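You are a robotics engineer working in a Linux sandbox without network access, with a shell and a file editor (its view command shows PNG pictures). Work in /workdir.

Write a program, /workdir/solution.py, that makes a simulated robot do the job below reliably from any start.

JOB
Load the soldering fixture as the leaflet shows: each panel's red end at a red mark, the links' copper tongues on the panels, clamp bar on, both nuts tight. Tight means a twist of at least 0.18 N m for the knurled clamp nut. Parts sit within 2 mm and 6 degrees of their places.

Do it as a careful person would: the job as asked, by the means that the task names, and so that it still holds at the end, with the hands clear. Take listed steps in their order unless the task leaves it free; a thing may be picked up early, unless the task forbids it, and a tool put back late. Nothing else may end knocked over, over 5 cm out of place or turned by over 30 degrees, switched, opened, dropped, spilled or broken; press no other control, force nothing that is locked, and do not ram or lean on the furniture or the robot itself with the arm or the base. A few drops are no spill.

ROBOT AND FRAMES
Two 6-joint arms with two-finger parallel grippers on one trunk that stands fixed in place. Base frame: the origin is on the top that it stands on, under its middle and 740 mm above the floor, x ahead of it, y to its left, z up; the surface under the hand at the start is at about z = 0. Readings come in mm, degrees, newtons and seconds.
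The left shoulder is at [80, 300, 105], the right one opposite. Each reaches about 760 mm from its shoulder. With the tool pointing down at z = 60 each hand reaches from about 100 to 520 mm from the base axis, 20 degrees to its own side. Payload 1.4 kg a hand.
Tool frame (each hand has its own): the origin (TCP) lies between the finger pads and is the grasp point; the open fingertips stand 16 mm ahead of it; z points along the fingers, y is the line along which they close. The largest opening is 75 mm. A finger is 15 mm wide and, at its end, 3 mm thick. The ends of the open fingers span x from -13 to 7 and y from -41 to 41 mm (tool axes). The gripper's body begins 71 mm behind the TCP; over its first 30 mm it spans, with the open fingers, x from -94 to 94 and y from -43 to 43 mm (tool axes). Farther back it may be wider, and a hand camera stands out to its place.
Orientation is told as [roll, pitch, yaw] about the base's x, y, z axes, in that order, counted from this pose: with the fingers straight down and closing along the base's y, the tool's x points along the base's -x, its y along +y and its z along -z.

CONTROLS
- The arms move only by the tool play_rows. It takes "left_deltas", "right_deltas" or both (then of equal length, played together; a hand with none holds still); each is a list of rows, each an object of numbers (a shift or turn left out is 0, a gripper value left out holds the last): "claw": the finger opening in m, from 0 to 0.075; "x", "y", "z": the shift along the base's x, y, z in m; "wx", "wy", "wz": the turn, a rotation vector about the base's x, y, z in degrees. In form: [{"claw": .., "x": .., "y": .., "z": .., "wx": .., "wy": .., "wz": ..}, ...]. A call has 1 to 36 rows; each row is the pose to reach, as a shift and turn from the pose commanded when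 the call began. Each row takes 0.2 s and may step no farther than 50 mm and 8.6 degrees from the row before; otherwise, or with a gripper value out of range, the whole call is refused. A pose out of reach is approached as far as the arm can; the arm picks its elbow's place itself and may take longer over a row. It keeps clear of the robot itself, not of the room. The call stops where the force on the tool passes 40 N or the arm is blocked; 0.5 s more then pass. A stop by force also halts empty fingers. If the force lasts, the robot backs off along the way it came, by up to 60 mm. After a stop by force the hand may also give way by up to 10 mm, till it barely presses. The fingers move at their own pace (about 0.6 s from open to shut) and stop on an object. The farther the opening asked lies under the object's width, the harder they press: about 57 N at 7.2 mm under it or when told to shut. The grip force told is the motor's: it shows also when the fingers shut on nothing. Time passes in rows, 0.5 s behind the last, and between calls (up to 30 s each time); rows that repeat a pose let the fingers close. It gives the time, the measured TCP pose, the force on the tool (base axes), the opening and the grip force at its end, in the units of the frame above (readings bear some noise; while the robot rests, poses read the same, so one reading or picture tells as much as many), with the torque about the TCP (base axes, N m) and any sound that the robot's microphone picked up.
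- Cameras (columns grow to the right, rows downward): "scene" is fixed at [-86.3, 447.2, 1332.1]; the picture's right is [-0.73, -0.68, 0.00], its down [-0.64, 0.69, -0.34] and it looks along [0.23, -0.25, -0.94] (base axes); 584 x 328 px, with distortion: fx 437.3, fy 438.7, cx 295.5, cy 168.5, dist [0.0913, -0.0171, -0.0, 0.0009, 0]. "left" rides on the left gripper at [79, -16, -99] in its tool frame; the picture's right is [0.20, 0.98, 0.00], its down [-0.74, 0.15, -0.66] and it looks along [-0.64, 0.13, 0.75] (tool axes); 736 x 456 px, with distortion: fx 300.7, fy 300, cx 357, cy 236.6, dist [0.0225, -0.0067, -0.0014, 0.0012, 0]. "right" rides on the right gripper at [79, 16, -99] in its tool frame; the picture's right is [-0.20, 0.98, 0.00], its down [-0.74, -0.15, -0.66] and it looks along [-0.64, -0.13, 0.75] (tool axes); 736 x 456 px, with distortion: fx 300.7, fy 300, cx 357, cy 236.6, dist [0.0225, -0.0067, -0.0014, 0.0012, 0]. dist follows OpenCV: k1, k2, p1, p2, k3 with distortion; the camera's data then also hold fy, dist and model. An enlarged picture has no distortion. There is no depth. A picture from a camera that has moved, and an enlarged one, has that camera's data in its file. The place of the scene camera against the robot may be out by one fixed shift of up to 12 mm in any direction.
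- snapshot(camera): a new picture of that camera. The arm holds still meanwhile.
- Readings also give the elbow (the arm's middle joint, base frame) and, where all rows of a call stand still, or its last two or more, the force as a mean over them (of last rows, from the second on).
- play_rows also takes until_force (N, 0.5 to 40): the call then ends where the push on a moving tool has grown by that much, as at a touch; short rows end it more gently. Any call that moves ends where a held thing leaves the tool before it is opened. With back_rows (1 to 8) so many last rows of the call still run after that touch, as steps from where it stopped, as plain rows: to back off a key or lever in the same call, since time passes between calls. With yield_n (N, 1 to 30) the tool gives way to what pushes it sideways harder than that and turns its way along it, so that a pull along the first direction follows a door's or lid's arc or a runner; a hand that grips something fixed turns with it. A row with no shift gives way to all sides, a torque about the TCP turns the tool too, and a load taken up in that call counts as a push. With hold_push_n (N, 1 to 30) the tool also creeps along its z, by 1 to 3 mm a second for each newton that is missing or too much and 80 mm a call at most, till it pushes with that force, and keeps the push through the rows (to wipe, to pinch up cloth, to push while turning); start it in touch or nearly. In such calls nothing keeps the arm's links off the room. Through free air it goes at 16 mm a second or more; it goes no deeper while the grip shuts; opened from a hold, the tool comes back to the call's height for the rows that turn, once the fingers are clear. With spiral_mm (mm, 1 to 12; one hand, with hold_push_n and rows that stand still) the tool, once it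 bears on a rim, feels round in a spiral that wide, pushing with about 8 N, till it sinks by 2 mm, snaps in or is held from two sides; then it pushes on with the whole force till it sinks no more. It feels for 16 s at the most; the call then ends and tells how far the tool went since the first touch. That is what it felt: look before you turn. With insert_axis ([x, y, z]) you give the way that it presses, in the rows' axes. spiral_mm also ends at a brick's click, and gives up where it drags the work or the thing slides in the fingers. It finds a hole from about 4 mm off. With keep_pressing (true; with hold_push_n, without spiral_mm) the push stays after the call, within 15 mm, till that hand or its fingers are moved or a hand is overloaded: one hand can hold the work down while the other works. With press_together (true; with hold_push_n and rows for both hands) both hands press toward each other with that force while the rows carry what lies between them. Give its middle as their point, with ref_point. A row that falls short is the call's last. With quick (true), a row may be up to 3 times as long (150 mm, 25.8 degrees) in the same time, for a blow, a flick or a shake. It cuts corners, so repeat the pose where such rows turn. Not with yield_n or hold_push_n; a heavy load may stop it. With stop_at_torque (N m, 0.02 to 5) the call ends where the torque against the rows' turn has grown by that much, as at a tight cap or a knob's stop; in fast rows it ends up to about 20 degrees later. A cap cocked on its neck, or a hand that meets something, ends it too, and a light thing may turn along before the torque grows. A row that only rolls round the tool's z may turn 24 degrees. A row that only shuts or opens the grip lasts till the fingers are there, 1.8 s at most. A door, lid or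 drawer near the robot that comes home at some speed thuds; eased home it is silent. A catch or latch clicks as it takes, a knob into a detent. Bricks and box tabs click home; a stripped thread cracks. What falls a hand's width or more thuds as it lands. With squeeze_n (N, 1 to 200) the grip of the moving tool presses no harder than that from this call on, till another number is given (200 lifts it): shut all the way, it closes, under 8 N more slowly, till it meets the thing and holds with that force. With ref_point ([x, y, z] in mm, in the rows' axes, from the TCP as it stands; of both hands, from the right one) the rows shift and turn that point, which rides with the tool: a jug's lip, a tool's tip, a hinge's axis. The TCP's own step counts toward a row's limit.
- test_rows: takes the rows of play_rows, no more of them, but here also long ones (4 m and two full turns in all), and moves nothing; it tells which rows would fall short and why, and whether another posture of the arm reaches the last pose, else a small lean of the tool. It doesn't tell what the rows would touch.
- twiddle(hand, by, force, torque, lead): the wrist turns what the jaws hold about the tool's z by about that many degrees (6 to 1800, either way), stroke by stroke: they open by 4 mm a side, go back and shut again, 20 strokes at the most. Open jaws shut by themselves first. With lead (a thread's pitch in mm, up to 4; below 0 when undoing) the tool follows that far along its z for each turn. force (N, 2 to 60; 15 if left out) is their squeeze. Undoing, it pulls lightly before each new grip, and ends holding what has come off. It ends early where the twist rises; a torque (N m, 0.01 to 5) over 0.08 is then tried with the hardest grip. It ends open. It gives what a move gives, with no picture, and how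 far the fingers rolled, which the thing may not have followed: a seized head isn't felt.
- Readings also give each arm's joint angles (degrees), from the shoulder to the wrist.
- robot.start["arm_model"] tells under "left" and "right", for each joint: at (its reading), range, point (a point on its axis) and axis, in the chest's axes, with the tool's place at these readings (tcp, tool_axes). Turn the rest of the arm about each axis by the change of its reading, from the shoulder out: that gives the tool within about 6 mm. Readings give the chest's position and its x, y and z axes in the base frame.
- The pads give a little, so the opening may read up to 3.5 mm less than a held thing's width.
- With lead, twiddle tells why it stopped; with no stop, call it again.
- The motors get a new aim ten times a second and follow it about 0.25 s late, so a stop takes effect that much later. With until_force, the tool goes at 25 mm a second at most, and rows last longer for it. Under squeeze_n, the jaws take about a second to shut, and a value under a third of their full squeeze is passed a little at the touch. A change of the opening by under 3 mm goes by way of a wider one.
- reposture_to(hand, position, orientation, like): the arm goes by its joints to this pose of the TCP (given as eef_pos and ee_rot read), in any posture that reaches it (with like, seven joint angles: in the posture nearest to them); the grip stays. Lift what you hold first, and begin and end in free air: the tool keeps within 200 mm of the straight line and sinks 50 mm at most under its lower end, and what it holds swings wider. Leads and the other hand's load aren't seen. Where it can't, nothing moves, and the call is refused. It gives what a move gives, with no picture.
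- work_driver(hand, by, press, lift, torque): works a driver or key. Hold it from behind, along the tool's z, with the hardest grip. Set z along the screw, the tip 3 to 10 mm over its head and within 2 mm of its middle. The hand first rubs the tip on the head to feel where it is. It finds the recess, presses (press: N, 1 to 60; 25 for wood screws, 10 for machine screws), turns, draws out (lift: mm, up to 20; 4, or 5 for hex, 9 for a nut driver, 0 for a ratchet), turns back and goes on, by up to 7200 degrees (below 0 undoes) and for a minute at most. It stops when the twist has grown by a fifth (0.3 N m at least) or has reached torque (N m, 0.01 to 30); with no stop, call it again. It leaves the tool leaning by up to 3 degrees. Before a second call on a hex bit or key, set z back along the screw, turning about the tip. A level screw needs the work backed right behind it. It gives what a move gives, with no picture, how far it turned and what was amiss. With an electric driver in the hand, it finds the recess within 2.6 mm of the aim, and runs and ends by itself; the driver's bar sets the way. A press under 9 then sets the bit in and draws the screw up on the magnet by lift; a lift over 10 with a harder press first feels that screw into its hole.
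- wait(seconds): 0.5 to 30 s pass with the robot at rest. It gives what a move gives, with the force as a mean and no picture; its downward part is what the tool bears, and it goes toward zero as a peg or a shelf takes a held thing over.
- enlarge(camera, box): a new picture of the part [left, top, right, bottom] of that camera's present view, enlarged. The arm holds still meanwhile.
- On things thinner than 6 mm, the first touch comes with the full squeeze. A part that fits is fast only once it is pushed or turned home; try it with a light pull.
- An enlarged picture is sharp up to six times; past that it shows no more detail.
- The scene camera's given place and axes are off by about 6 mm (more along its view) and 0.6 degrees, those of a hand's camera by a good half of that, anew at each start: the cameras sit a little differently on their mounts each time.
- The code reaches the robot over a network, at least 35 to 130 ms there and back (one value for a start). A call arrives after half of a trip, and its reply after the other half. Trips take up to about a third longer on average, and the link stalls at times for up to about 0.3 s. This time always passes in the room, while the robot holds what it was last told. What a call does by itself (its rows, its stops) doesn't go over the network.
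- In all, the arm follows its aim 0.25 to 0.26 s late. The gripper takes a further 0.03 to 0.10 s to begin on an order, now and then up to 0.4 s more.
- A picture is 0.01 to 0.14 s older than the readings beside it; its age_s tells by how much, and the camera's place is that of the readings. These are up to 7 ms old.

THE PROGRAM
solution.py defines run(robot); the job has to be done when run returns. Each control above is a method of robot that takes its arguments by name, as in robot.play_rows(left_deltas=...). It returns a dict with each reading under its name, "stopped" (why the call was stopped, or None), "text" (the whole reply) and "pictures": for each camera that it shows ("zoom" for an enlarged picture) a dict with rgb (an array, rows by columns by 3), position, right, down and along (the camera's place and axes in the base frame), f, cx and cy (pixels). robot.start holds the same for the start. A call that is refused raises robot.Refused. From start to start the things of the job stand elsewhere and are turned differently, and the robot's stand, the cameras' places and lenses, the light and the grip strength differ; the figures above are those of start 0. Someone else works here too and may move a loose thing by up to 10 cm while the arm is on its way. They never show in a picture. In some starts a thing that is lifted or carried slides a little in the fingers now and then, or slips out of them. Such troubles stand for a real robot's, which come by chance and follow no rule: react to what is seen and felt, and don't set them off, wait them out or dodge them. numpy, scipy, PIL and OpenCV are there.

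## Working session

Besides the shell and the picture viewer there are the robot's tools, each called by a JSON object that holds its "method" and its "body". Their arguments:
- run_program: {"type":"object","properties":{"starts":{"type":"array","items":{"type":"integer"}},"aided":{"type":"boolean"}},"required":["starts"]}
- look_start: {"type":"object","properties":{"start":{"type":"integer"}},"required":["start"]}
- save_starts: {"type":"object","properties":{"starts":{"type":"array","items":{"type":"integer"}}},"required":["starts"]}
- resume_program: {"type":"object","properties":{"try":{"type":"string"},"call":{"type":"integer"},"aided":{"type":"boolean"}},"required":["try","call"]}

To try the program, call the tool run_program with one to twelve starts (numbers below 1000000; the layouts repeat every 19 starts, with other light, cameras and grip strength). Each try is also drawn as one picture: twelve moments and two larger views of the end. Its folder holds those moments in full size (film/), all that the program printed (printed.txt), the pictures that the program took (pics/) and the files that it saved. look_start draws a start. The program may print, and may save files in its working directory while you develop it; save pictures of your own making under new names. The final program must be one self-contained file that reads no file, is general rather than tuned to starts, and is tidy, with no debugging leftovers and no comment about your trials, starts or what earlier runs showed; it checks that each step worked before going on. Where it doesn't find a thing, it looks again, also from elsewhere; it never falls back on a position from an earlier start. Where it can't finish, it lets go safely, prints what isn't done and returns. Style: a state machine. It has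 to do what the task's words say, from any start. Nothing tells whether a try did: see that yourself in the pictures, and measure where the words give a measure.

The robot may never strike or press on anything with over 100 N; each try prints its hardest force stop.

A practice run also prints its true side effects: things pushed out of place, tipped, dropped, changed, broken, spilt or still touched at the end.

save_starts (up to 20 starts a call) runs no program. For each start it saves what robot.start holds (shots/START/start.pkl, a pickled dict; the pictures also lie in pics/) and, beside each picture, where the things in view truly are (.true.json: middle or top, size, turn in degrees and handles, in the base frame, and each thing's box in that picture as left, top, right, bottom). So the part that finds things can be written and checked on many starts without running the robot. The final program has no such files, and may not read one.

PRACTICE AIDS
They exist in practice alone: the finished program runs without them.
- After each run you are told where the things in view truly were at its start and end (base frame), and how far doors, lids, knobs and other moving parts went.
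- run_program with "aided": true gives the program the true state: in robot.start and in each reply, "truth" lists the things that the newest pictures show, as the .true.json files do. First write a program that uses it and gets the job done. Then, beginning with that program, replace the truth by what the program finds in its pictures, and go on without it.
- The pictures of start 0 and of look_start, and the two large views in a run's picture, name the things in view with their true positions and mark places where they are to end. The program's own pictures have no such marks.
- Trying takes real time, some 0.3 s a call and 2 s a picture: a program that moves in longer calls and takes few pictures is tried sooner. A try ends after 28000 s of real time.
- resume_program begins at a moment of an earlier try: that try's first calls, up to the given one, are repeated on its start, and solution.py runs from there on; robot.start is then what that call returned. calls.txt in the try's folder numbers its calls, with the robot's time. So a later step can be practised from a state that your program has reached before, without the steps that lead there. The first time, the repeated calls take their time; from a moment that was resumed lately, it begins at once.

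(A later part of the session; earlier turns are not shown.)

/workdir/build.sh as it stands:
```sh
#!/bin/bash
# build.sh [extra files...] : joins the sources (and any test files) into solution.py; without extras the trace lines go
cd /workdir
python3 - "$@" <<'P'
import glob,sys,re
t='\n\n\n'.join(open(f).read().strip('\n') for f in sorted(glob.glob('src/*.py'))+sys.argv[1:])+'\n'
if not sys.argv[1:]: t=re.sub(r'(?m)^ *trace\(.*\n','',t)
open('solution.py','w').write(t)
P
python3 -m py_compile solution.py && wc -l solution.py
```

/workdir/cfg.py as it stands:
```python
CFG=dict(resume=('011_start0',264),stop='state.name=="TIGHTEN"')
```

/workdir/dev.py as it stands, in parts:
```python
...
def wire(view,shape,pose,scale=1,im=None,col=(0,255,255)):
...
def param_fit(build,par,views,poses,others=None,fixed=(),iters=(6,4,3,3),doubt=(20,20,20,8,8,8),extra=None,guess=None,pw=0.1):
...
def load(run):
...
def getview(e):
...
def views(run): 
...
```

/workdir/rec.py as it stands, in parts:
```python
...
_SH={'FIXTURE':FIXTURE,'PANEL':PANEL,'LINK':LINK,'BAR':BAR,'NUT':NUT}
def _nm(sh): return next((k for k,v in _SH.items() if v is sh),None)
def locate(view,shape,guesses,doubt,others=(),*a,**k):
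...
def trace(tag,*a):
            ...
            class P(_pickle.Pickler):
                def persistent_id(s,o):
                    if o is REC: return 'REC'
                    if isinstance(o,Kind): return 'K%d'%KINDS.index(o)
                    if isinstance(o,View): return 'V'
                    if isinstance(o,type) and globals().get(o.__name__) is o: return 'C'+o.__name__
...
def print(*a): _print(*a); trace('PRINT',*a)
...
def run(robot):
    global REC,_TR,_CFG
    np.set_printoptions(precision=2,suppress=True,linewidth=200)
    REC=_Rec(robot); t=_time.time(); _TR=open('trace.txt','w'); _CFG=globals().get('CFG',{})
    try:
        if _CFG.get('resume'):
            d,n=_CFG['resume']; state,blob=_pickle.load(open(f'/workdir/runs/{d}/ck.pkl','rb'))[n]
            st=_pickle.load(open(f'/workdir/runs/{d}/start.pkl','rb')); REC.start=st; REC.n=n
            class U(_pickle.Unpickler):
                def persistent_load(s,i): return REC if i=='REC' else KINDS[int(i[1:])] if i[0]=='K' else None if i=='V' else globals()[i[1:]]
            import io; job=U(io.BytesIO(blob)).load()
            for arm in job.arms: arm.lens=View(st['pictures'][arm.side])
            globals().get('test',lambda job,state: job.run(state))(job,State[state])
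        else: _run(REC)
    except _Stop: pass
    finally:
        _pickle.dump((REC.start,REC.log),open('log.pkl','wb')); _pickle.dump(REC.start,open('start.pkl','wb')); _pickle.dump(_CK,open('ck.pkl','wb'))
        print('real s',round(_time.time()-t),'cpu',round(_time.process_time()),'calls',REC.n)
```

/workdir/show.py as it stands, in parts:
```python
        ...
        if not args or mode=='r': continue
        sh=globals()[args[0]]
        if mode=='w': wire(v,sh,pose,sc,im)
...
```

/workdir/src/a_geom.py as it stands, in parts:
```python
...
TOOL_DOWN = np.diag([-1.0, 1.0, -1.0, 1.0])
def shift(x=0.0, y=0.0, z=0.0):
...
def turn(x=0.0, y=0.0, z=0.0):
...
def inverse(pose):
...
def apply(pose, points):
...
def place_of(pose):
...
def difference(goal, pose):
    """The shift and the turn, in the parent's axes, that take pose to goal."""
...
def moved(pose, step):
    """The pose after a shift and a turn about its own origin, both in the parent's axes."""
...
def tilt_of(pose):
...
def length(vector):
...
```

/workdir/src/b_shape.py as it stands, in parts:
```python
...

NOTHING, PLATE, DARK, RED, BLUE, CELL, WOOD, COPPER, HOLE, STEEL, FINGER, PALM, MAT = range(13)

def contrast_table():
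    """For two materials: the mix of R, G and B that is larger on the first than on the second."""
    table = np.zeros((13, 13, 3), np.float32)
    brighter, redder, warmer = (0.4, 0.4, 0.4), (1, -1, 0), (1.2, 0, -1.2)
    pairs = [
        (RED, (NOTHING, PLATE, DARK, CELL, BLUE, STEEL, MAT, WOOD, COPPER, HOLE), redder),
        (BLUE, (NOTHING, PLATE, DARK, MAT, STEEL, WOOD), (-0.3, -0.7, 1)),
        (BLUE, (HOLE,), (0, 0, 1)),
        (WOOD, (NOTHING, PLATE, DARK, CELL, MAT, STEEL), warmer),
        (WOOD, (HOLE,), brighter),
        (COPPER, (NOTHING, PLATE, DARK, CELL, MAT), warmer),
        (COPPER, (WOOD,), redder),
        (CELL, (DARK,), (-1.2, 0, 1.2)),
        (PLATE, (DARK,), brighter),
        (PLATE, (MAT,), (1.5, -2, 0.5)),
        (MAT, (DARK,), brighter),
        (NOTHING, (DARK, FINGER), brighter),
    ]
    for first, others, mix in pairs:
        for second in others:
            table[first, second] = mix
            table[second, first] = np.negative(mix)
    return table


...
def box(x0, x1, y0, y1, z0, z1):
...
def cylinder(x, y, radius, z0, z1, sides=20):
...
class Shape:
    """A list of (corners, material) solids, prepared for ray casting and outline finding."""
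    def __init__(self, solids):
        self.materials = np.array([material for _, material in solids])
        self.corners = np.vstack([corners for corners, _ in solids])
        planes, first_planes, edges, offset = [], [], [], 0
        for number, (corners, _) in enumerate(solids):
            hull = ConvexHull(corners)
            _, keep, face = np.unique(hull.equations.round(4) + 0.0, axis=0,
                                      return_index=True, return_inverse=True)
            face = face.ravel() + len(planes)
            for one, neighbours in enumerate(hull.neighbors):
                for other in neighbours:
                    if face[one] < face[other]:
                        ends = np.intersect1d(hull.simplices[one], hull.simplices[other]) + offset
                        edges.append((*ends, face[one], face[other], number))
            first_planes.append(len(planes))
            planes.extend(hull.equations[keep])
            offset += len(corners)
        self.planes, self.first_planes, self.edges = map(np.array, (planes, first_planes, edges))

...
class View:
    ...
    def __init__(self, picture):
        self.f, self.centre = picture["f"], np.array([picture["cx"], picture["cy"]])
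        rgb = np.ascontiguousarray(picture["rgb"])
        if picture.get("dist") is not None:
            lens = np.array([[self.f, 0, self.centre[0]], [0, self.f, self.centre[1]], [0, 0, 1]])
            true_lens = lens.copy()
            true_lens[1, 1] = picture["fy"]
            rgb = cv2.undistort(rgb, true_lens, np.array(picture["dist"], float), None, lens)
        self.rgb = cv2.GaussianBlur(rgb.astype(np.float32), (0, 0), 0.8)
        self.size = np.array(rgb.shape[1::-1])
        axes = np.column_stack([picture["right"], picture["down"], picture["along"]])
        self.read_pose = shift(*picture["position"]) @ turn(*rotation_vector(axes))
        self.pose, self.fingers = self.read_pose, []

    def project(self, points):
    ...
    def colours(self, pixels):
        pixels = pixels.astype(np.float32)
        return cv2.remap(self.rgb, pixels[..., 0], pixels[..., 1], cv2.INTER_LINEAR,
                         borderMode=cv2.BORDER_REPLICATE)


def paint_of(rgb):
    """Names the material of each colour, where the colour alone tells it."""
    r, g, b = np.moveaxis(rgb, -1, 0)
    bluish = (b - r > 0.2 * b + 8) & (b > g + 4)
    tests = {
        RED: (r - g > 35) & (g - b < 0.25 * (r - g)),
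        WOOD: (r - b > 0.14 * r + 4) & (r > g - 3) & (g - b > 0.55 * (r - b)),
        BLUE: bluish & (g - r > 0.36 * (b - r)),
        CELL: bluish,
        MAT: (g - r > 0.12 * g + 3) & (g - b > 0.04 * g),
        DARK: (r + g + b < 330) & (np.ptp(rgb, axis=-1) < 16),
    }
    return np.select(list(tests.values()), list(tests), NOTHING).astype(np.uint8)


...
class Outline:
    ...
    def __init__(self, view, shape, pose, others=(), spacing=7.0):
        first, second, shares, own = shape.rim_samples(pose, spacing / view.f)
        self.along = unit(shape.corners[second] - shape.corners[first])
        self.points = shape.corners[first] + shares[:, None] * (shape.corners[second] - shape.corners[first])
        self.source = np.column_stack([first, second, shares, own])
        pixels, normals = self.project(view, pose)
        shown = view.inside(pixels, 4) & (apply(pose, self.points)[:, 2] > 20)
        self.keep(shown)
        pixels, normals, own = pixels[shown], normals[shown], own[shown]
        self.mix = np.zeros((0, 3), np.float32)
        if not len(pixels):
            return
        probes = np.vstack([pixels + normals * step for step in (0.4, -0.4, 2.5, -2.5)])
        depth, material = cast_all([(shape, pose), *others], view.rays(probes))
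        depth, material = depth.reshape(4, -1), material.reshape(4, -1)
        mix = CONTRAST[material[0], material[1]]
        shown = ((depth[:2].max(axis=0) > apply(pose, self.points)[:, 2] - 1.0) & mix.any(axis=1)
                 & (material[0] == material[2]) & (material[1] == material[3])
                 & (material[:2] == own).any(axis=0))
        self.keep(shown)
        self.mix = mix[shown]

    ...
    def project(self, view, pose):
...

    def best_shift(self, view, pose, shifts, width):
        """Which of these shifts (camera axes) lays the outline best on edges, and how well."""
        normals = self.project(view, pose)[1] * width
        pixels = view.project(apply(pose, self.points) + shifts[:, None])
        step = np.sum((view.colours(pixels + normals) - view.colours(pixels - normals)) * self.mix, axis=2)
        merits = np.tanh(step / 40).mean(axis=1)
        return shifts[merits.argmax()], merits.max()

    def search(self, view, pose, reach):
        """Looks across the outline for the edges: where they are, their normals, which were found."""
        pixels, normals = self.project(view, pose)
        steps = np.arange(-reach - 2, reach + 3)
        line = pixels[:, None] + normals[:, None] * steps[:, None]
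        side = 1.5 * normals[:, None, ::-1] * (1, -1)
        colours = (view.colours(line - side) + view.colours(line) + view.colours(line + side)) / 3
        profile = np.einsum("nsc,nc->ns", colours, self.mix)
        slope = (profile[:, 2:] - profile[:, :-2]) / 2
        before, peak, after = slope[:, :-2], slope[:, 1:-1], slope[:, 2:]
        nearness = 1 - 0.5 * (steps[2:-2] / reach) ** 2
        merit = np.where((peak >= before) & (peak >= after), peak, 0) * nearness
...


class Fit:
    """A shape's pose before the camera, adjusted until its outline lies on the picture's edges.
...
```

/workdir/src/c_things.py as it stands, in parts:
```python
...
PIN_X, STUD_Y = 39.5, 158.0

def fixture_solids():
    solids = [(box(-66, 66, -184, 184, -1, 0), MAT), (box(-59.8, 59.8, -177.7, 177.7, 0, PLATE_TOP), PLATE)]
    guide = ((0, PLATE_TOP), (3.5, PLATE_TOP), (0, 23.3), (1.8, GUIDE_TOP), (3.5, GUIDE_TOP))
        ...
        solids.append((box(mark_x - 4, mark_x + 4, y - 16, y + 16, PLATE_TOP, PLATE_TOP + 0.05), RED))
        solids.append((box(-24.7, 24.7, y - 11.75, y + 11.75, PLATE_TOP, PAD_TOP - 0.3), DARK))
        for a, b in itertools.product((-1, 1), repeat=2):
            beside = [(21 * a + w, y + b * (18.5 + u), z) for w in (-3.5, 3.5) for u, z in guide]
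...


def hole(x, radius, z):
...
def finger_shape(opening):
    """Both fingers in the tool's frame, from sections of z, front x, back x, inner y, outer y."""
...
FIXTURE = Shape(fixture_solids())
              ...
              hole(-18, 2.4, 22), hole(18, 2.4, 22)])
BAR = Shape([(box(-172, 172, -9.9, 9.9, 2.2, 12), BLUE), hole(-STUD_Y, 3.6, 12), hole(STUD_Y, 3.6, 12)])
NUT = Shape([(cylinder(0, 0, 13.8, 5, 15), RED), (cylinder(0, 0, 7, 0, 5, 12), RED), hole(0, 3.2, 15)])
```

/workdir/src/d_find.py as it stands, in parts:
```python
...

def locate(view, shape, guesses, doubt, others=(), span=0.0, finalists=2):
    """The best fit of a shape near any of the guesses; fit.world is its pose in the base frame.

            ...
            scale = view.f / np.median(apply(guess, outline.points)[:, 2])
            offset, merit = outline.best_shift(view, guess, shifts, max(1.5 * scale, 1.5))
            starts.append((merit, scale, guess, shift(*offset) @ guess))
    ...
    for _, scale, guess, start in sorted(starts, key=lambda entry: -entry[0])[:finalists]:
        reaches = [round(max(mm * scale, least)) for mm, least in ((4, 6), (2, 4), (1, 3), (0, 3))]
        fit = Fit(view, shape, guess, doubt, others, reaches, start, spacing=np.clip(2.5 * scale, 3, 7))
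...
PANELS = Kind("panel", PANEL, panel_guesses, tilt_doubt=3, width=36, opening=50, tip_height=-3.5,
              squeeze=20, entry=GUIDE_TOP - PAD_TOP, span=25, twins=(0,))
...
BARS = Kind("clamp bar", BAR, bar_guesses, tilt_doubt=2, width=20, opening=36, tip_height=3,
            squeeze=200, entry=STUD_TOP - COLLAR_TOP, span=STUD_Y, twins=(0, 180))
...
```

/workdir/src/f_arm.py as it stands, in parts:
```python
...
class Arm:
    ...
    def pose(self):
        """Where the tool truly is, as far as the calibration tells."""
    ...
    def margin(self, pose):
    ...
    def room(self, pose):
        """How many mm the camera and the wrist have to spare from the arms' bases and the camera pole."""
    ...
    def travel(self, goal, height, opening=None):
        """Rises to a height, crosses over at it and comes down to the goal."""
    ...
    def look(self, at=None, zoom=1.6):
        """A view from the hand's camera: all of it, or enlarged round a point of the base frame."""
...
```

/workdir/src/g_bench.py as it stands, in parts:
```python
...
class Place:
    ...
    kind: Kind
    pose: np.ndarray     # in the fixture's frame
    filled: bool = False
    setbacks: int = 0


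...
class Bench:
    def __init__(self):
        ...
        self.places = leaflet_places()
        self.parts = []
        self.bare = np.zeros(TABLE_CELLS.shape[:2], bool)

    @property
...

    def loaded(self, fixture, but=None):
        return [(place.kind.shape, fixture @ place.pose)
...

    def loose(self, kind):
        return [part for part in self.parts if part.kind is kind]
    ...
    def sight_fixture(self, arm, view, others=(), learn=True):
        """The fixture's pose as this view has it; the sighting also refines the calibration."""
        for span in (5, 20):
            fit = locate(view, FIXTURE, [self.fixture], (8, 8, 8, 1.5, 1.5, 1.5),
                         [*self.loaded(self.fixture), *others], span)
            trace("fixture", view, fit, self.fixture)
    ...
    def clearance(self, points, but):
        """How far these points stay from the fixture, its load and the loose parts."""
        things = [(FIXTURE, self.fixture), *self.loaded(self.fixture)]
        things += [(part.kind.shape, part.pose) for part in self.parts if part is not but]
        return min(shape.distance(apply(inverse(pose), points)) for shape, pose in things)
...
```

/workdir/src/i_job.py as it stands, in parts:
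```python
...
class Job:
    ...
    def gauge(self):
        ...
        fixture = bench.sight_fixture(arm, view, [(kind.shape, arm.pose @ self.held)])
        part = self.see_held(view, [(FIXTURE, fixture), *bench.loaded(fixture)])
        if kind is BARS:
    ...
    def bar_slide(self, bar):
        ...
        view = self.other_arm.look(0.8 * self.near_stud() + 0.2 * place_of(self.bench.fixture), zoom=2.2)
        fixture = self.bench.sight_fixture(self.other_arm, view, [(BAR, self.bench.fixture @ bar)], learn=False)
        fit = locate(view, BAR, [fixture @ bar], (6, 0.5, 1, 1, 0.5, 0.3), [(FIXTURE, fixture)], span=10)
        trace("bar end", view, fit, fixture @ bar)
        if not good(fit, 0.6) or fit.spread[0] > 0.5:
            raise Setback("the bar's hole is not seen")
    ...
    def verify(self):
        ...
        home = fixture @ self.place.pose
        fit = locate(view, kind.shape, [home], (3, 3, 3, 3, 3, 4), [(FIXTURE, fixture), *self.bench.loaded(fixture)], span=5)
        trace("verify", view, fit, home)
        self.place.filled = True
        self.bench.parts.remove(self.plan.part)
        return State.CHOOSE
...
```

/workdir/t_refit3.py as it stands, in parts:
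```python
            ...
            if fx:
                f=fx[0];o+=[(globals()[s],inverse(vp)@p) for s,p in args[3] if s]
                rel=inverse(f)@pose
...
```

View /workdir/view/m.png

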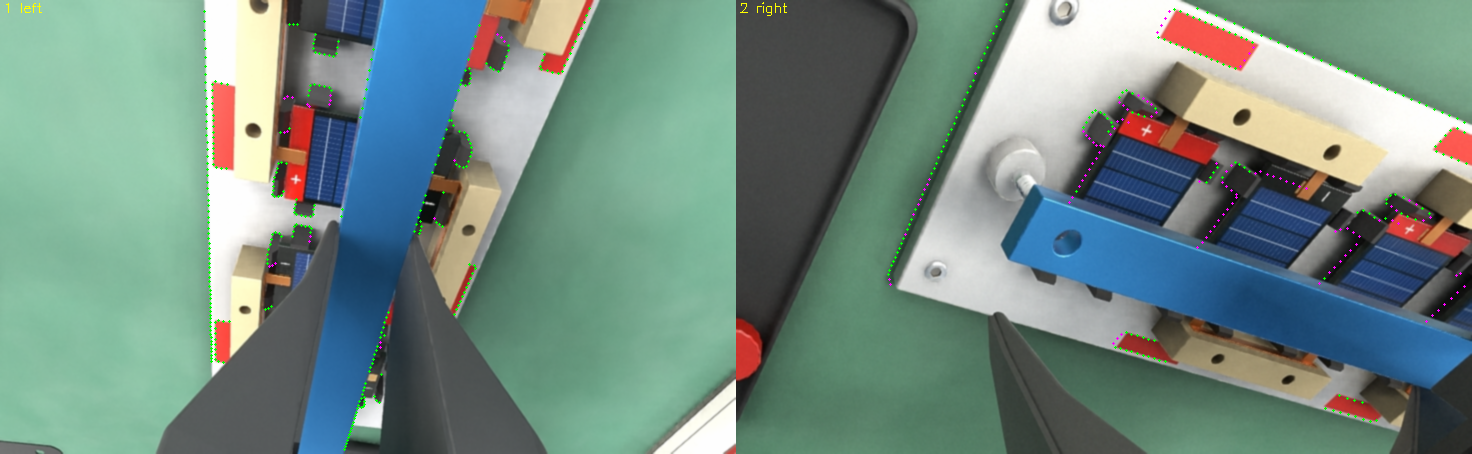

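```bash
cd /workdir && python3 - <<'P'
s=open('src/b_shape.py').read()
s=s.replace("NOTHING, PLATE, DARK, RED, BLUE, CELL, WOOD, COPPER, HOLE, STEEL, FINGER, PALM, MAT = range(13)","NOTHING, PLATE, DARK, SHADED, RED, BLUE, CELL, WOOD, COPPER, HOLE, STEEL, FINGER, PALM, MAT = range(14)")
s=s.replace("np.zeros((13, 13, 3)","np.zeros((MAT + 1, MAT + 1, 3)")
s=s.replace("(RED, (NOTHING, PLATE, DARK, CELL,","(RED, (NOTHING, PLATE, DARK, SHADED, CELL,")
s=s.replace("(BLUE, (NOTHING, PLATE, DARK, MAT, STEEL, WOOD), (-0.3, -0.7, 1)),","(BLUE, (NOTHING, PLATE, DARK, SHADED, MAT, STEEL, WOOD), (-0.3, -0.7, 1)),\n        (BLUE, (CELL,), (-1.6, 1.6, 0)),")
s=s.replace("(WOOD, (NOTHING, PLATE, DARK, CELL,","(WOOD, (NOTHING, PLATE, DARK, SHADED, CELL,")
s=s.replace("(COPPER, (NOTHING, PLATE, DARK, CELL,","(COPPER, (NOTHING, PLATE, DARK, SHADED, CELL,")
s=s.replace("(CELL, (DARK,),","(CELL, (DARK, SHADED),")
s=s.replace('''        self.materials = np.array([material''','''        self.solids = solids
        self.materials = np.array([material''')
open('src/b_shape.py','w').write(s)

s=open('src/c_things.py').read()
s=s.replace("def fixture_solids():\n",'def fixture_solids(covered=()):\n    """covered: the y of the nests whose pad lies in a panel\'s shadow."""\n')
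s=s.replace("PAD_TOP - 0.3), DARK))","PAD_TOP - 0.3),\n                       SHADED if y in covered else DARK))")
open('src/c_things.py','w').write(s)

s=open('src/g_bench.py').read()
s=s.replace('''    pose: np.ndarray     # in the fixture's frame
    filled: bool = False
''','''    pose: np.ndarray     # in the fixture's frame
    filled: bool = False
    play: np.ndarray = dataclasses.field(default_factory=shift)     # how its part sits in it
''')
i=s.index("    def loaded");j=s.index("    def loose")
s=s[:i]+'''    def update_assembly(self):
        """Makes one shape of the fixture and the parts on it, to be recognised as a whole."""
        filled = [place for place in self.places if place.filled]
        solids = fixture_solids([place.pose[1, 3] for place in filled if place.kind is PANELS])
        solids += [(apply(place.pose @ place.play, corners), SHADED if material == DARK else material)
                   for place in filled for corners, material in place.kind.shape.solids]
        self.assembly = Shape(solids)

'''+s[j:]
s=s.replace('''        self.parts = []
''','''        self.parts = []
        self.assembly = FIXTURE
''')
s=s.replace('''locate(view, FIXTURE, [self.fixture], (8, 8, 8, 1.5, 1.5, 1.5),
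                         [*self.loaded(self.fixture), *others], span)''','''locate(view, self.assembly, [self.fixture], (8, 8, 8, 1.5, 1.5, 1.5), others, span)''')
s=s.replace('''        things = [(FIXTURE, self.fixture), *self.loaded(self.fixture)]
''','''        things = [(self.assembly, self.fixture)]
''')
open('src/g_bench.py','w').write(s)
s=open('src/i_job.py').read()
s=s.replace("[(FIXTURE, fixture), *bench.loaded(fixture)]","[(bench.assembly, fixture)]").replace("[(FIXTURE, fixture), *self.bench.loaded(fixture)]","[(self.bench.assembly, fixture)]").replace("[(FIXTURE, fixture)]","[(self.bench.assembly, fixture)]")
s=s.replace('''        self.place.filled = True
''','''        self.place.filled, self.place.play = True, inverse(home) @ fit.world
        self.bench.update_assembly()
''')
open('src/i_job.py','w').write(s)

s=open('rec.py').read()
s=s.replace("def _nm(sh): return next((k for k,v in _SH.items() if v is sh),None)","def _nm(sh): return next((k for k,v in _SH.items() if v is sh),sh.solids)")
s=s.replace("            for arm in job.arms: arm.lens","            for p in job.bench.places: p.play=getattr(p,'play',np.eye(4))\n            job.bench.update_assembly()\n            for arm in job.arms: arm.lens")
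s=s.replace("if isinstance(o,View): return 'V'","if isinstance(o,(View,Shape)): return 'V'")
open('rec.py','w').write(s)
s=open('dev.py').read()
s+='''_SC={}
def shp(s):
    if isinstance(s,str): return globals()[s]
    if id(s) not in _SC: _SC[id(s)]=(s,Shape(s))
    return _SC[id(s)][1]
'''
open('dev.py','w').write(s)
for f in ('show.py','t_refit.py','t_refit3.py'):
    s=open(f).read().replace("globals()[s]","shp(s)").replace("globals()[args[0]]","shp(args[0])");open(f,'w').write(s)
P
./build.sh cfg.py rec.py
```

```text
1431 solution.py
```

{"method": "resume_program", "body": {"try": "011_start0", "call": 264, "aided": true}}

```text
start 0: the program ran to its end; ended at 316 s after 6 calls; force stops 0; side effects: sf bar is still touched; picture: runs/013_start0/film.png
truly, at the start (base frame, mm): red-tipped solar panel middle [200.0, 389.0, 17.0], turned -91.0 degrees; red-tipped solar panel middle [198.0, 297.0, 17.0], turned 89.0 degrees; red-tipped solar panel middle [264.0, 388.0, 17.0], turned 89.0 degrees; red-tipped solar panel middle [262.0, 296.0, 17.0], turned -91.0 degrees; red-tipped solar panel middle [327.0, 341.0, 17.0], turned -91.0 degrees; tab link middle [104.0, -30.0, 11.0], turned -92.0 degrees; tab link middle [137.0, -188.0, 11.0], turned 110.0 degrees; tab link middle [289.0, -180.0, 15.0], turned -174.0 degrees; tab link middle [306.0, -321.0, 15.0], turned -95.0 degrees; clamp bar middle [394.0, 85.0, 6.0], turned 93.0 degrees; knurled clamp nut middle [369.0, -176.0, 12.0], turned 41.0 degrees; knurled clamp nut middle [352.0, -354.0, 12.0], turned 58.0 degrees; black parts tray middle [314.0, -268.0, 5.0], turned -95.0 degrees; panel rest middle [263.0, 342.0, 8.0], turned -91.0 degrees; leaflet middle [596.0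, 60.0, 133.0], turned -90.0 degrees
truly, at the end (base frame, mm): red-tipped solar panel middle [262.0, 118.0, 22.0], turned -180.0 degrees; red-tipped solar panel middle [262.0, 2.0, 22.0], turned -180.0 degrees; red-tipped solar panel middle [262.0, 176.0, 22.0], turned 0.0 degrees; red-tipped solar panel middle [262.0, -56.0, 22.0], turned 0.0 degrees; red-tipped solar panel middle [262.0, 60.0, 22.0], turned 0.0 degrees; tab link middle [297.0, 147.0, 23.0], turned -90.0 degrees; tab link middle [228.0, 89.0, 23.0], turned 90.0 degrees; tab link middle [296.0, 31.0, 23.0], turned -90.0 degrees; tab link middle [228.0, -27.0, 23.0], turned 90.0 degrees; clamp bar middle [258.0, 492.0, 137.0], turned 134.0 degrees; knurled clamp nut middle [369.0, -176.0, 12.0], turned 41.0 degrees; knurled clamp nut middle [352.0, -354.0, 12.0], turned 58.0 degrees; panel rest middle [263.0, 342.0, 8.0], turned -91.0 degrees; black parts tray middle [314.0, -268.0, 5.0], turned -95.0 degrees
clamp bar: the bar's hole is not seen
Not done: clamp bar, nut beside panel 1, nut beside panel 5
real s 20 cpu 2 calls 270
```

```bash
cd /workdir && cat runs/013_start0/trace.txt; python3 show.py 013 2 1 1 2; cat > t_c.py <<'E'
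from dev import *
st,log=load('013*');v=getview(log[2])
print([t for t in v.truth if 'bar' in t['name']] if isinstance(v.truth,list) else v.truth)
E
python3 t_c.py | cut -c1-600
```

```text
264 STATE SEAT
266 fixture v1 (261.5 59.8 1.3 y0.4 t0.3) sh0.90 n478 m370 d[ 0.7 -0.5 1.3 -0.1 -0.3 0.1]
266 calib left [-0.2 0.3 -0.9 0.4 1. -0.2] [260.7 60.4 0.3] [ 0.7 0.2 0.1 1.1 -0.5 -0.5 0.6 0.2]
266 held v1 (262.4 59.9 60.4 y90.2 t0.3) sh1.00 n57 m57 d[ 0. -0.7 -0.2 -0. -0. -0. ]
267 fixture v2 (259.4 58.2 -3.7 y0.4 t0.7) sh0.76 n393 m150 d[-1.3 -2.1 -3.7 -0.7 0.1 0. ]
267 bar end v2 (260.7 61.3 56.0 y90.2 t0.9) sh0.70 n61 m8 d[ 2.5 0.1 0.5 0.2 0.2 -0.1]
267 PRINT clamp bar: the bar's hole is not seen
267 STATE RECOVER
267 STATE FINISH
270 PRINT Not done: clamp bar, nut beside panel 1, nut beside panel 5
270 PRINT real s 20 cpu 2 calls 270
[{'name': 'clamp bar', 'centre': [262.0, 62.0, 68.0], 'size': [344.0, 20.0, 12.0], 'yaw': 90.0, 'tilt': 0, 'foot_top_z': [62.0, 74.0]}]
```

View /workdir/view/m.png

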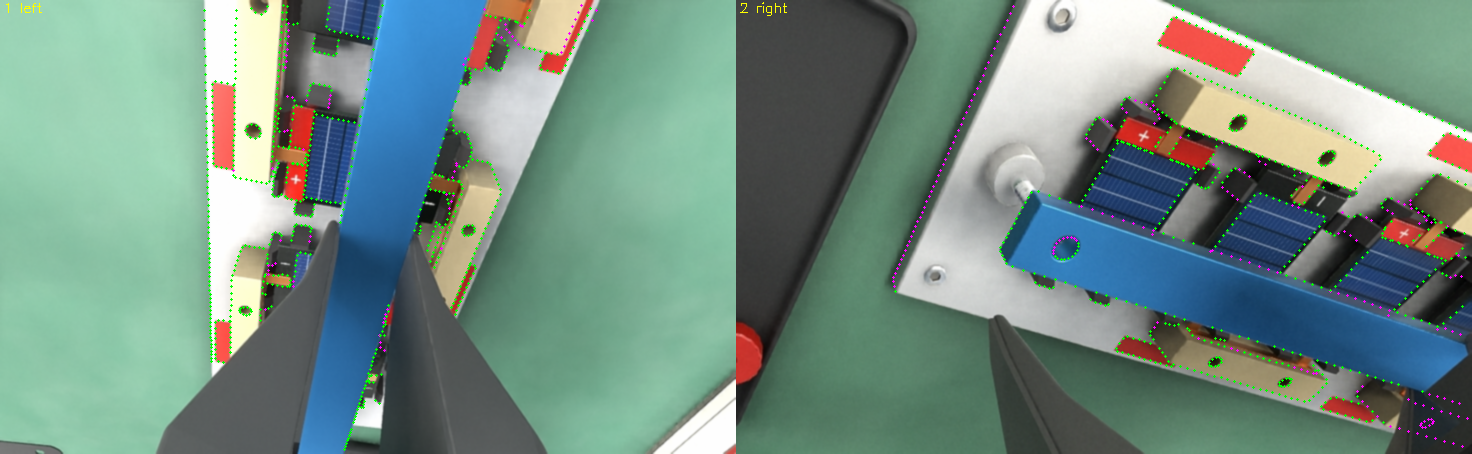

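```bash
cd /workdir && cat > cfg.py <<'E'
CFG=dict(resume=('011_start0',264))
def test(job,state):
    a=job.other_arm
    def go(target,yaw,back,z,lean,zoom):
        T=shift(*target[:2],z)@turn(z=yaw)@shift(x=-back)@turn(y=lean)@TOOL_DOWN
        if a.margin(T)<2 or a.room(T)<0: print('skip',yaw,lean);return
        try: a.travel(T,90,75);a.look(np.array(target),zoom)
        except Setback as e: print(e)
    for args in ((60,70,80,0,2),(60,70,50,-30,2),(20,80,50,-25,2),(90,70,40,-40,2)): go((262,-98,50),*args)
    for args in ((20,0,45,0,3),(20,-40,70,0,3.5),(30,50,45,0,4),(30,40,40,-25,4),(50,40,35,-40,4)): go((369,-176,12),*args)
E
./build.sh cfg.py rec.py
```

```text
1440 solution.py
```

{"method": "resume_program", "body": {"try": "011_start0", "call": 264, "aided": true}}

```text
start 0: the program ran to its end; ended at 339 s after 32 calls; force stops 0; side effects: sf bar is still touched; picture: runs/014_start0/film.png
truly, at the start (base frame, mm): red-tipped solar panel middle [200.0, 389.0, 17.0], turned -91.0 degrees; red-tipped solar panel middle [198.0, 297.0, 17.0], turned 89.0 degrees; red-tipped solar panel middle [264.0, 388.0, 17.0], turned 89.0 degrees; red-tipped solar panel middle [262.0, 296.0, 17.0], turned -91.0 degrees; red-tipped solar panel middle [327.0, 341.0, 17.0], turned -91.0 degrees; tab link middle [104.0, -30.0, 11.0], turned -92.0 degrees; tab link middle [137.0, -188.0, 11.0], turned 110.0 degrees; tab link middle [289.0, -180.0, 15.0], turned -174.0 degrees; tab link middle [306.0, -321.0, 15.0], turned -95.0 degrees; clamp bar middle [394.0, 85.0, 6.0], turned 93.0 degrees; knurled clamp nut middle [369.0, -176.0, 12.0], turned 41.0 degrees; knurled clamp nut middle [352.0, -354.0, 12.0], turned 58.0 degrees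; black parts tray middle [314.0, -268.0, 5.0], turned -95.0 degrees; panel rest middle [263.0, 342.0, 8.0], turned -91.0 degrees; leaflet middle [596.0, 60.0, 133.0], turned -90.0 degrees
truly, at the end (base frame, mm): red-tipped solar panel middle [262.0, 118.0, 22.0], turned -180.0 degrees; red-tipped solar panel middle [262.0, 2.0, 22.0], turned -180.0 degrees; red-tipped solar panel middle [262.0, 176.0, 22.0], turned 0.0 degrees; red-tipped solar panel middle [262.0, -56.0, 22.0], turned 0.0 degrees; red-tipped solar panel middle [262.0, 60.0, 22.0], turned 0.0 degrees; tab link middle [297.0, 147.0, 23.0], turned -90.0 degrees; tab link middle [228.0, 89.0, 23.0], turned 90.0 degrees; tab link middle [296.0, 31.0, 23.0], turned -90.0 degrees; tab link middle [228.0, -27.0, 23.0], turned 90.0 degrees; clamp bar middle [262.0, 62.0, 68.0], turned 90.0 degrees; knurled clamp nut middle [369.0, -176.0, 12.0], turned 41.0 degrees; black parts tray middle [314.0, -268.0, 5.0], turned -95.0 degrees; panel rest middle [263.0, 342.0, 8.0], turned -91.0 degrees; leaflet middle [596.0, 60.0, 133.0], turned -90.0 degrees
the right hand cannot get there
real s 68 cpu 1 calls 296
```

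```bash
cd /workdir && python3 mont.py view/m.png 3 0.75 $(ls runs/014_start0/pics/*zoom.png)
```

```text
(no output)
```

View /workdir/view/m.png

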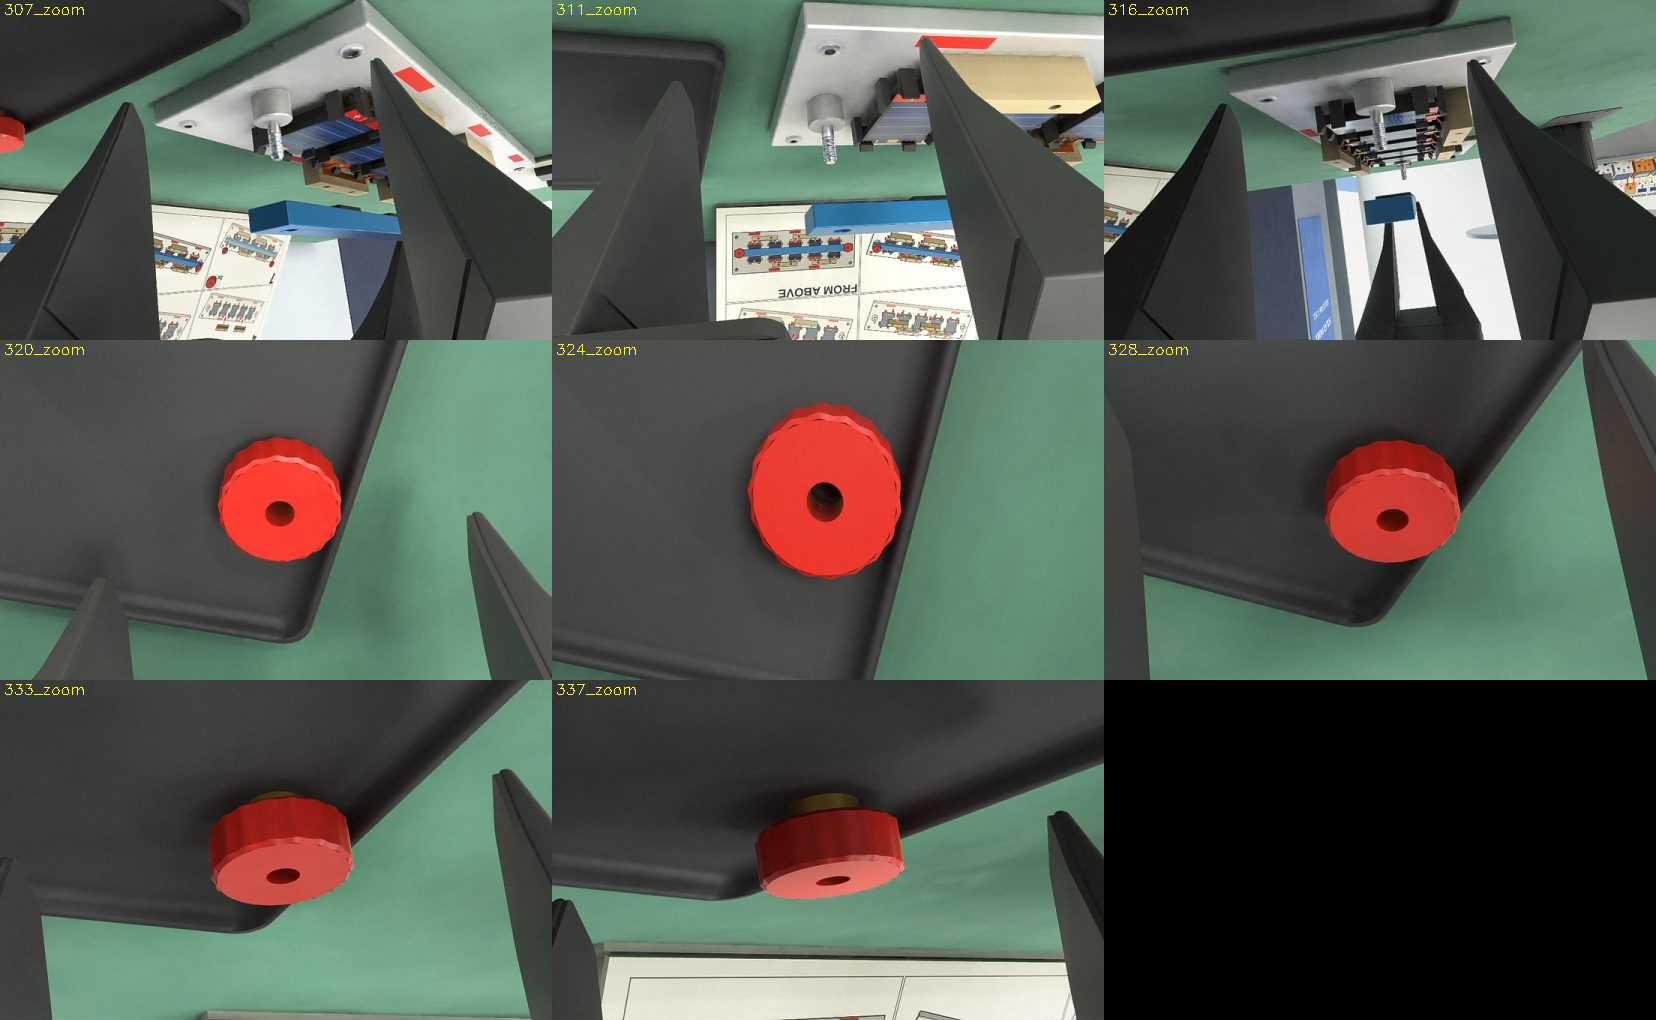

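```bash
cd /workdir && cat > t_refit4.py <<'E'
from dev import *
VS=views('014*');print([v.n for v in VS])
def nut(r,z0,c,ch,hr,hub):
    return [(np.vstack([cylinder(0,0,r,z0,15-ch),cylinder(0,0,r-c,15,15)[:20]]), RED), (cylinder(0, 0, hub, 0, z0, 12), COPPER), hole(0, hr, 15)]
V=VS[3:];P=[]
for v in V:
    f=locate(v,NUT,[shift(369,-176,4)],(10,10,10,1,1,10),span=10);P.append(f.pose);print(f.world[:3,3],f.share)
par,P=param_fit(nut,dict(r=13.6,z0=4.5,c=1,ch=1,hr=3.2,hub=7),V,P,[v.fingers for v in V],fixed=('r',),doubt=(10,10,10,1,1,5),iters=(8,6,4,3,3))
for v,p in zip(V,P): print((v.pose@p)[:3,3],tilt_of(v.pose@p))
ims=[wire(v,Shape(nut(**par)),p)[60:330,240:520] for v,p in zip(V,P)]
def bar(lx,ly,z0,hx,hr): return [(box(-lx, lx, -ly, ly, z0, 12), BLUE), hole(-hx, hr, 12), hole(hx, hr, 12)]
b=Bench()
for p in b.places[:9]: p.filled=True
b.update_assembly()
V=VS[:3]+views('013*');P=[];O=[];G=[];i2=[]
for v in V:
    B=shift(262,62,62)@turn(z=90)
    f=locate(v,b.assembly,[shift(261,60,0)],(8,8,8,2,2,2),[(BAR,B)],span=10);print('fx',f.world[:3,3],tilt_of(f.world),f.share)
    o=v.fingers+[(b.assembly,f.pose),(finger_shape(20.),f.pose@shift(0,2,62+19)@turn(z=-90)@TOOL_DOWN)]
    g=f.pose@shift(0,2,62)@turn(z=90);f2=Fit(v,BAR,g,(2,2,2,1,1,1),o);print('  bar',(inverse(f.pose)@f2.pose)[:3,3],f2.share)
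    P.append(f2.pose);O.append(o);G.append(g);i2.append(wire(v,Shape(FIXTURE.solids[-4:]+FIXTURE.solids[1:2]),f.pose))
par,P=param_fit(bar,dict(lx=172,ly=9.9,z0=2.2,hx=158,hr=3.6),V,P,O,fixed=('hx',),doubt=(1,.3,.3,.3,.3,.3),guess=G,iters=(8,6,4,3,3))
for g,p in zip(G,P): print(difference(inverse(g)@p,np.eye(4)))
i2=[wire(v,Shape(bar(**par)),p,im=im)[:340,x:x+350] for v,p,im,x in zip(V,P,i2,(200,250,200,130))]
cv2.imwrite('view/m.png',np.vstack([np.hstack(ims),np.hstack(i2)]))
E
python3 t_refit4.py
```

```text
[3, 7, 11, 15, 19, 23, 27, 31]
[ 368.74 -175.73   -2.28] 0.7448979591836735
[ 367.41 -176.87   -0.52] 0.7403846153846154
[ 370.85 -173.24   -3.27] 0.6761904761904762
[ 374.12 -173.54   -0.63] 0.6320754716981132
[ 372.23 -172.76    1.43] 0.6666666666666666
med 0.3157168163263898 912 {'r': 13.6, 'z0': 5.9, 'c': 0.76, 'ch': 0.92, 'hr': 3.25, 'hub': 6.41}
[ 365.97 -175.99    2.53] 0.6148229427414216
[ 366.54 -176.84    2.99] 0.41626246155202934
[ 365.19 -175.77    3.12] 0.6538956904365536
[ 366.07 -177.17    3.97] 0.6129448577254315
[ 367.49 -177.86    3.3 ] 0.659732792615623
fx [263.54  61.8    1.38] 0.25391895860284913 0.7754010695187166
  bar [ 0.12  2.17 62.14] 0.8666666666666667
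fx [267.59  65.46   2.18] 0.7321901577453213 0.7568627450980392
  bar [ 0.54 -1.34 62.95] 1.0
fx [260.84  58.    -3.13] 0.5849477458136347 0.7225950782997763
  bar [ 1.92  1.81 61.87] 1.0
fx [261.52  59.84   1.28] 0.35368848756305843 0.9064885496183206
  bar [ 1.24  1.99 59.98] 1.0
fx [259.41  58.3   -3.77] 0.7108326032330593 0.7555110220440882
  bar [ 3.42  2.03 62.53] 0.44285714285714284
med 0.16275579059613499 376 {'lx': 171.75, 'ly': 9.76, 'z0': 2.14, 'hx': 158.0, 'hr': 4.01}
[-0.13 -0.06  0.08  0.04 -0.01  0.09]
[-3.7  -0.13  0.34 -0.04  0.17  0.15]
[ 0.01 -0.04 -0.03 -0.02 -0.13  0.06]
[ 0.   -0.88 -0.1  -0.06  0.14 -0.19]
[-0.81 -0.38  0.21  0.08 -0.02 -0.08]
```

View /workdir/view/m.png

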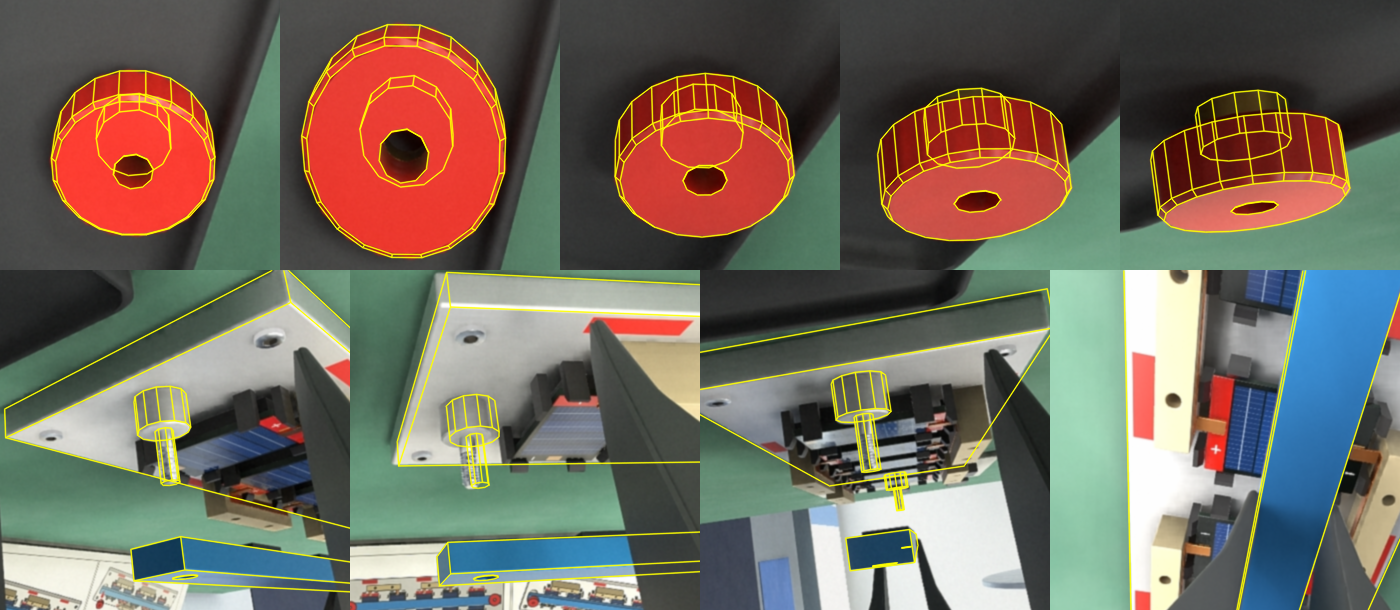

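```bash
cd /workdir && python3 - <<'P'
s=open('src/c_things.py').read()
i=s.index("BAR = Shape")
s=s[:i]+'''BAR = Shape([(box(-171.8, 171.8, -9.78, 9.78, 2.2, 12), BLUE), hole(-STUD_Y, 4, 12), hole(STUD_Y, 4, 12)])
NUT = Shape([(np.vstack([cylinder(0, 0, 13.5, 5.9, 14.1), cylinder(0, 0, 12.75, 6, 15)]), RED),
             (cylinder(0, 0, 6.5, 0, 6, 12), STEEL), hole(0, 3.25, 15)])
'''
open('src/c_things.py','w').write(s)
P
cat > t_conv.py <<'E'
from dev import *
rng=np.random.default_rng(0)
b=Bench()
for p in b.places[:9]: p.filled=True
b.update_assembly();C=[]
for v in views('014*')[:3]+views('013*'): C.append((v,b.assembly,shift(261,60,0),[(BAR,shift(262,62,62)@turn(z=90))]))
for r in ('008','009'):
    for e in load(r+'*')[1][::3]:
        for tag,pose,args,vp in e[4]:
            if tag=='fixture':
                v=getview(e);n=len(args[3])-1;b=Bench()
                for p in b.places[:n]: p.filled=True
                b.update_assembly();C.append((v,b.assembly,v.pose@pose,[(shp(s),p) for s,p in args[3][-1:]]))
bad=0;t=time.time()
for v,sh,g,o in C:
    F=[]
    for k in range(8):
        d=moved(g,rng.normal(0,1,6)*(3,3,2,.6,.6,.6))
        F.append(locate(v,sh,[d],(8,8,8,1.5,1.5,1.5),o,span=10))
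    best=max(F,key=lambda f:f.merit);eye=place_of(inverse(best.pose));ax=inverse(best.pose)[:3,2];p=eye+ax*(20-eye[2])/ax[2]
    E=[length(apply(f.pose,p)-apply(best.pose,p)) for f in F];bad+=sum(e>.5 for e in E)
    if max(E)>.3: print(round(best.share,2),best.count,np.round(E,1),np.round([f.share for f in F],2))
print(len(C),'bad',bad,(time.time()-t)/8/len(C))
E
python3 t_conv.py; python3 - <<'P'
s=open('/workdir/src/b_shape.py').read()
s=s.replace('"""For two materials: the mix of R, G and B that is larger on the first than on the second."""','"""For two materials: the mix of R, G, B and green\'s share that is larger on the first."""')
s=s.replace("MAT + 1, MAT + 1, 3)","MAT + 1, MAT + 1, 4)")
s=s.replace("(0.4, 0.4, 0.4), (1, -1, 0), (1.2, 0, -1.2)","(0.4, 0.4, 0.4, 0), (1, -1, 0, 0), (1.2, 0, -1.2, 0)")
for a in ("(-0.3, -0.7, 1","(-1.6, 1.6, 0","(HOLE,), (0, 0, 1","(-1.2, 0, 1.2"): s=s.replace(a+")",a+", 0)")
s=s.replace("(1.5, -2, 0.5)","(0, 0, 0, -900)")
s=s.replace("self.mix = np.zeros((0, 3), np.float32)","self.mix = np.zeros((0, 4), np.float32)")
s=s.replace('''        self.size = np.array(rgb''','''        self.layers = np.dstack([self.rgb, (self.rgb[..., 1] + 10) / (self.rgb.sum(axis=2) + 30)])
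        self.size = np.array(rgb''')
s=s.replace("cv2.remap(self.rgb,","cv2.remap(self.layers,")
s=s.replace('''def paint_of(rgb):
    """Names the material of each colour, where the colour alone tells it."""
''','''def paint_of(colours):
    """Names the material of each colour, where the colour alone tells it."""
    rgb = colours[..., :3]
''')
open('/workdir/src/b_shape.py','w').write(s)
P
python3 t_conv.py
```

```text
0.8 210 [3.9 4.  0.  0.1 0.1 3.9 4.  0.2] [0.76 0.76 0.8  0.8  0.79 0.76 0.76 0.8 ]
0.73 321 [0.  9.1 0.  3.2 0.  0.  0.2 3.2] [0.73 0.33 0.72 0.44 0.72 0.72 0.72 0.43]
0.88 387 [0.3 0.  0.  0.3 0.3 0.2 0.1 0.3] [0.85 0.88 0.88 0.84 0.85 0.86 0.87 0.85]
20 bad 7 0.2707581266760826
0.89 233 [4.4 4.3 0.  0.  0.  4.3 0.  0. ] [0.78 0.77 0.89 0.89 0.89 0.77 0.89 0.89]
0.77 328 [ 0.  15.4  0.   3.5  0.   0.   0.   3.1] [0.77 0.35 0.76 0.37 0.76 0.76 0.76 0.36]
20 bad 6 0.2788787543773651
```

```bash
cd /workdir && grep -n "layers" src/b_shape.py && python3 - <<'P'
s=open('src/b_shape.py').read()
i=s.index("    def best_shift");j=s.index("    def search")
s=s[:i]+'''    def best_shifts(self, view, pose, shifts, width):
        """Up to three distinct shifts (camera axes) that lay the outline well on edges, and how well."""
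        normals = self.project(view, pose)[1] * width
        pixels = view.project(apply(pose, self.points) + shifts[:, None])
        step = np.sum((view.colours(pixels + normals) - view.colours(pixels - normals)) * self.mix, axis=2)
        merits, best = np.tanh(step / 40).mean(axis=1), []
        for i in np.argsort(-merits)[:30]:
            if all(length(shifts[i] - other) > 4 for other, _ in best):
                best.append((shifts[i], merits[i]))
        return best[:3]

'''+s[j:]
open('src/b_shape.py','w').write(s)
s=open('src/d_find.py').read()
i=s.index("            offset, merit = outline.best_shift");j=s.index("        reaches = [round")
s=s[:i]+'''            for rank, (offset, merit) in enumerate(outline.best_shifts(view, guess, shifts, max(1.5 * scale, 1.5))):
                starts.append((rank, -merit, scale, guess, shift(*offset) @ guess))
    fits = []
    for rank, _, scale, guess, start in sorted(starts, key=lambda entry: entry[:2])[:finalists]:
        if rank and any(fit.share > 0.88 for fit in fits):
            break
'''+s[j:]
s=s.replace("span=0.0, finalists=2","span=0.0, finalists=3")
open('src/d_find.py','w').write(s)

s=open('src/i_job.py').read()
s=s.replace('''        fixture = self.bench.sight_fixture(self.other_arm, view, [(BAR, self.bench.fixture @ bar)], learn=False)
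        fit = locate(view, BAR, [fixture @ bar], (6, 0.5, 1, 1, 0.5, 0.3), [(self.bench.assembly, fixture)], span=10)
''','''        hand = finger_shape(BARS.width), self.arm.pose
        fixture = self.bench.sight_fixture(self.other_arm, view, [hand, (BAR, self.bench.fixture @ bar)], learn=False)
        fit = locate(view, BAR, [fixture @ bar], (6, 1, 1.5, 1, 0.7, 0.4), [hand, (self.bench.assembly, fixture)], span=10)
''').replace("fit.spread[0] > 0.5","fit.spread[0] > 1.5")
s=s.replace('trace("bar end", view, fit, fixture @ bar)','trace("bar end", view, fit, fixture @ bar, fit and fit.spread)')
open('src/i_job.py','w').write(s)
s=open('src/g_bench.py').read()
s=s.replace("for span in (5, 20):","for span in (7.5, 25):")
open('src/g_bench.py','w').write(s)
P
python3 t_conv.py; echo "CFG=dict(resume=('011_start0',264),stop='state.name==\"TIGHTEN\"')" > cfg.py && ./build.sh cfg.py rec.py
```

```text
113:        self.layers = np.dstack([self.rgb, (self.rgb[..., 1] + 10) / (self.rgb.sum(axis=2) + 30)])
149:        return cv2.remap(self.layers, pixels[..., 0], pixels[..., 1], cv2.INTER_LINEAR,
0.77 329 [0.  9.1 0.  3.5 0.  0.  0.  3.1] [0.77 0.33 0.76 0.37 0.76 0.76 0.76 0.36]
0.85 471 [0.  0.  0.  0.3 0.  0.  0.  0.1] [0.85 0.85 0.85 0.85 0.85 0.85 0.85 0.85]
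20 bad 3 0.45461874902248384
1440 solution.py
```

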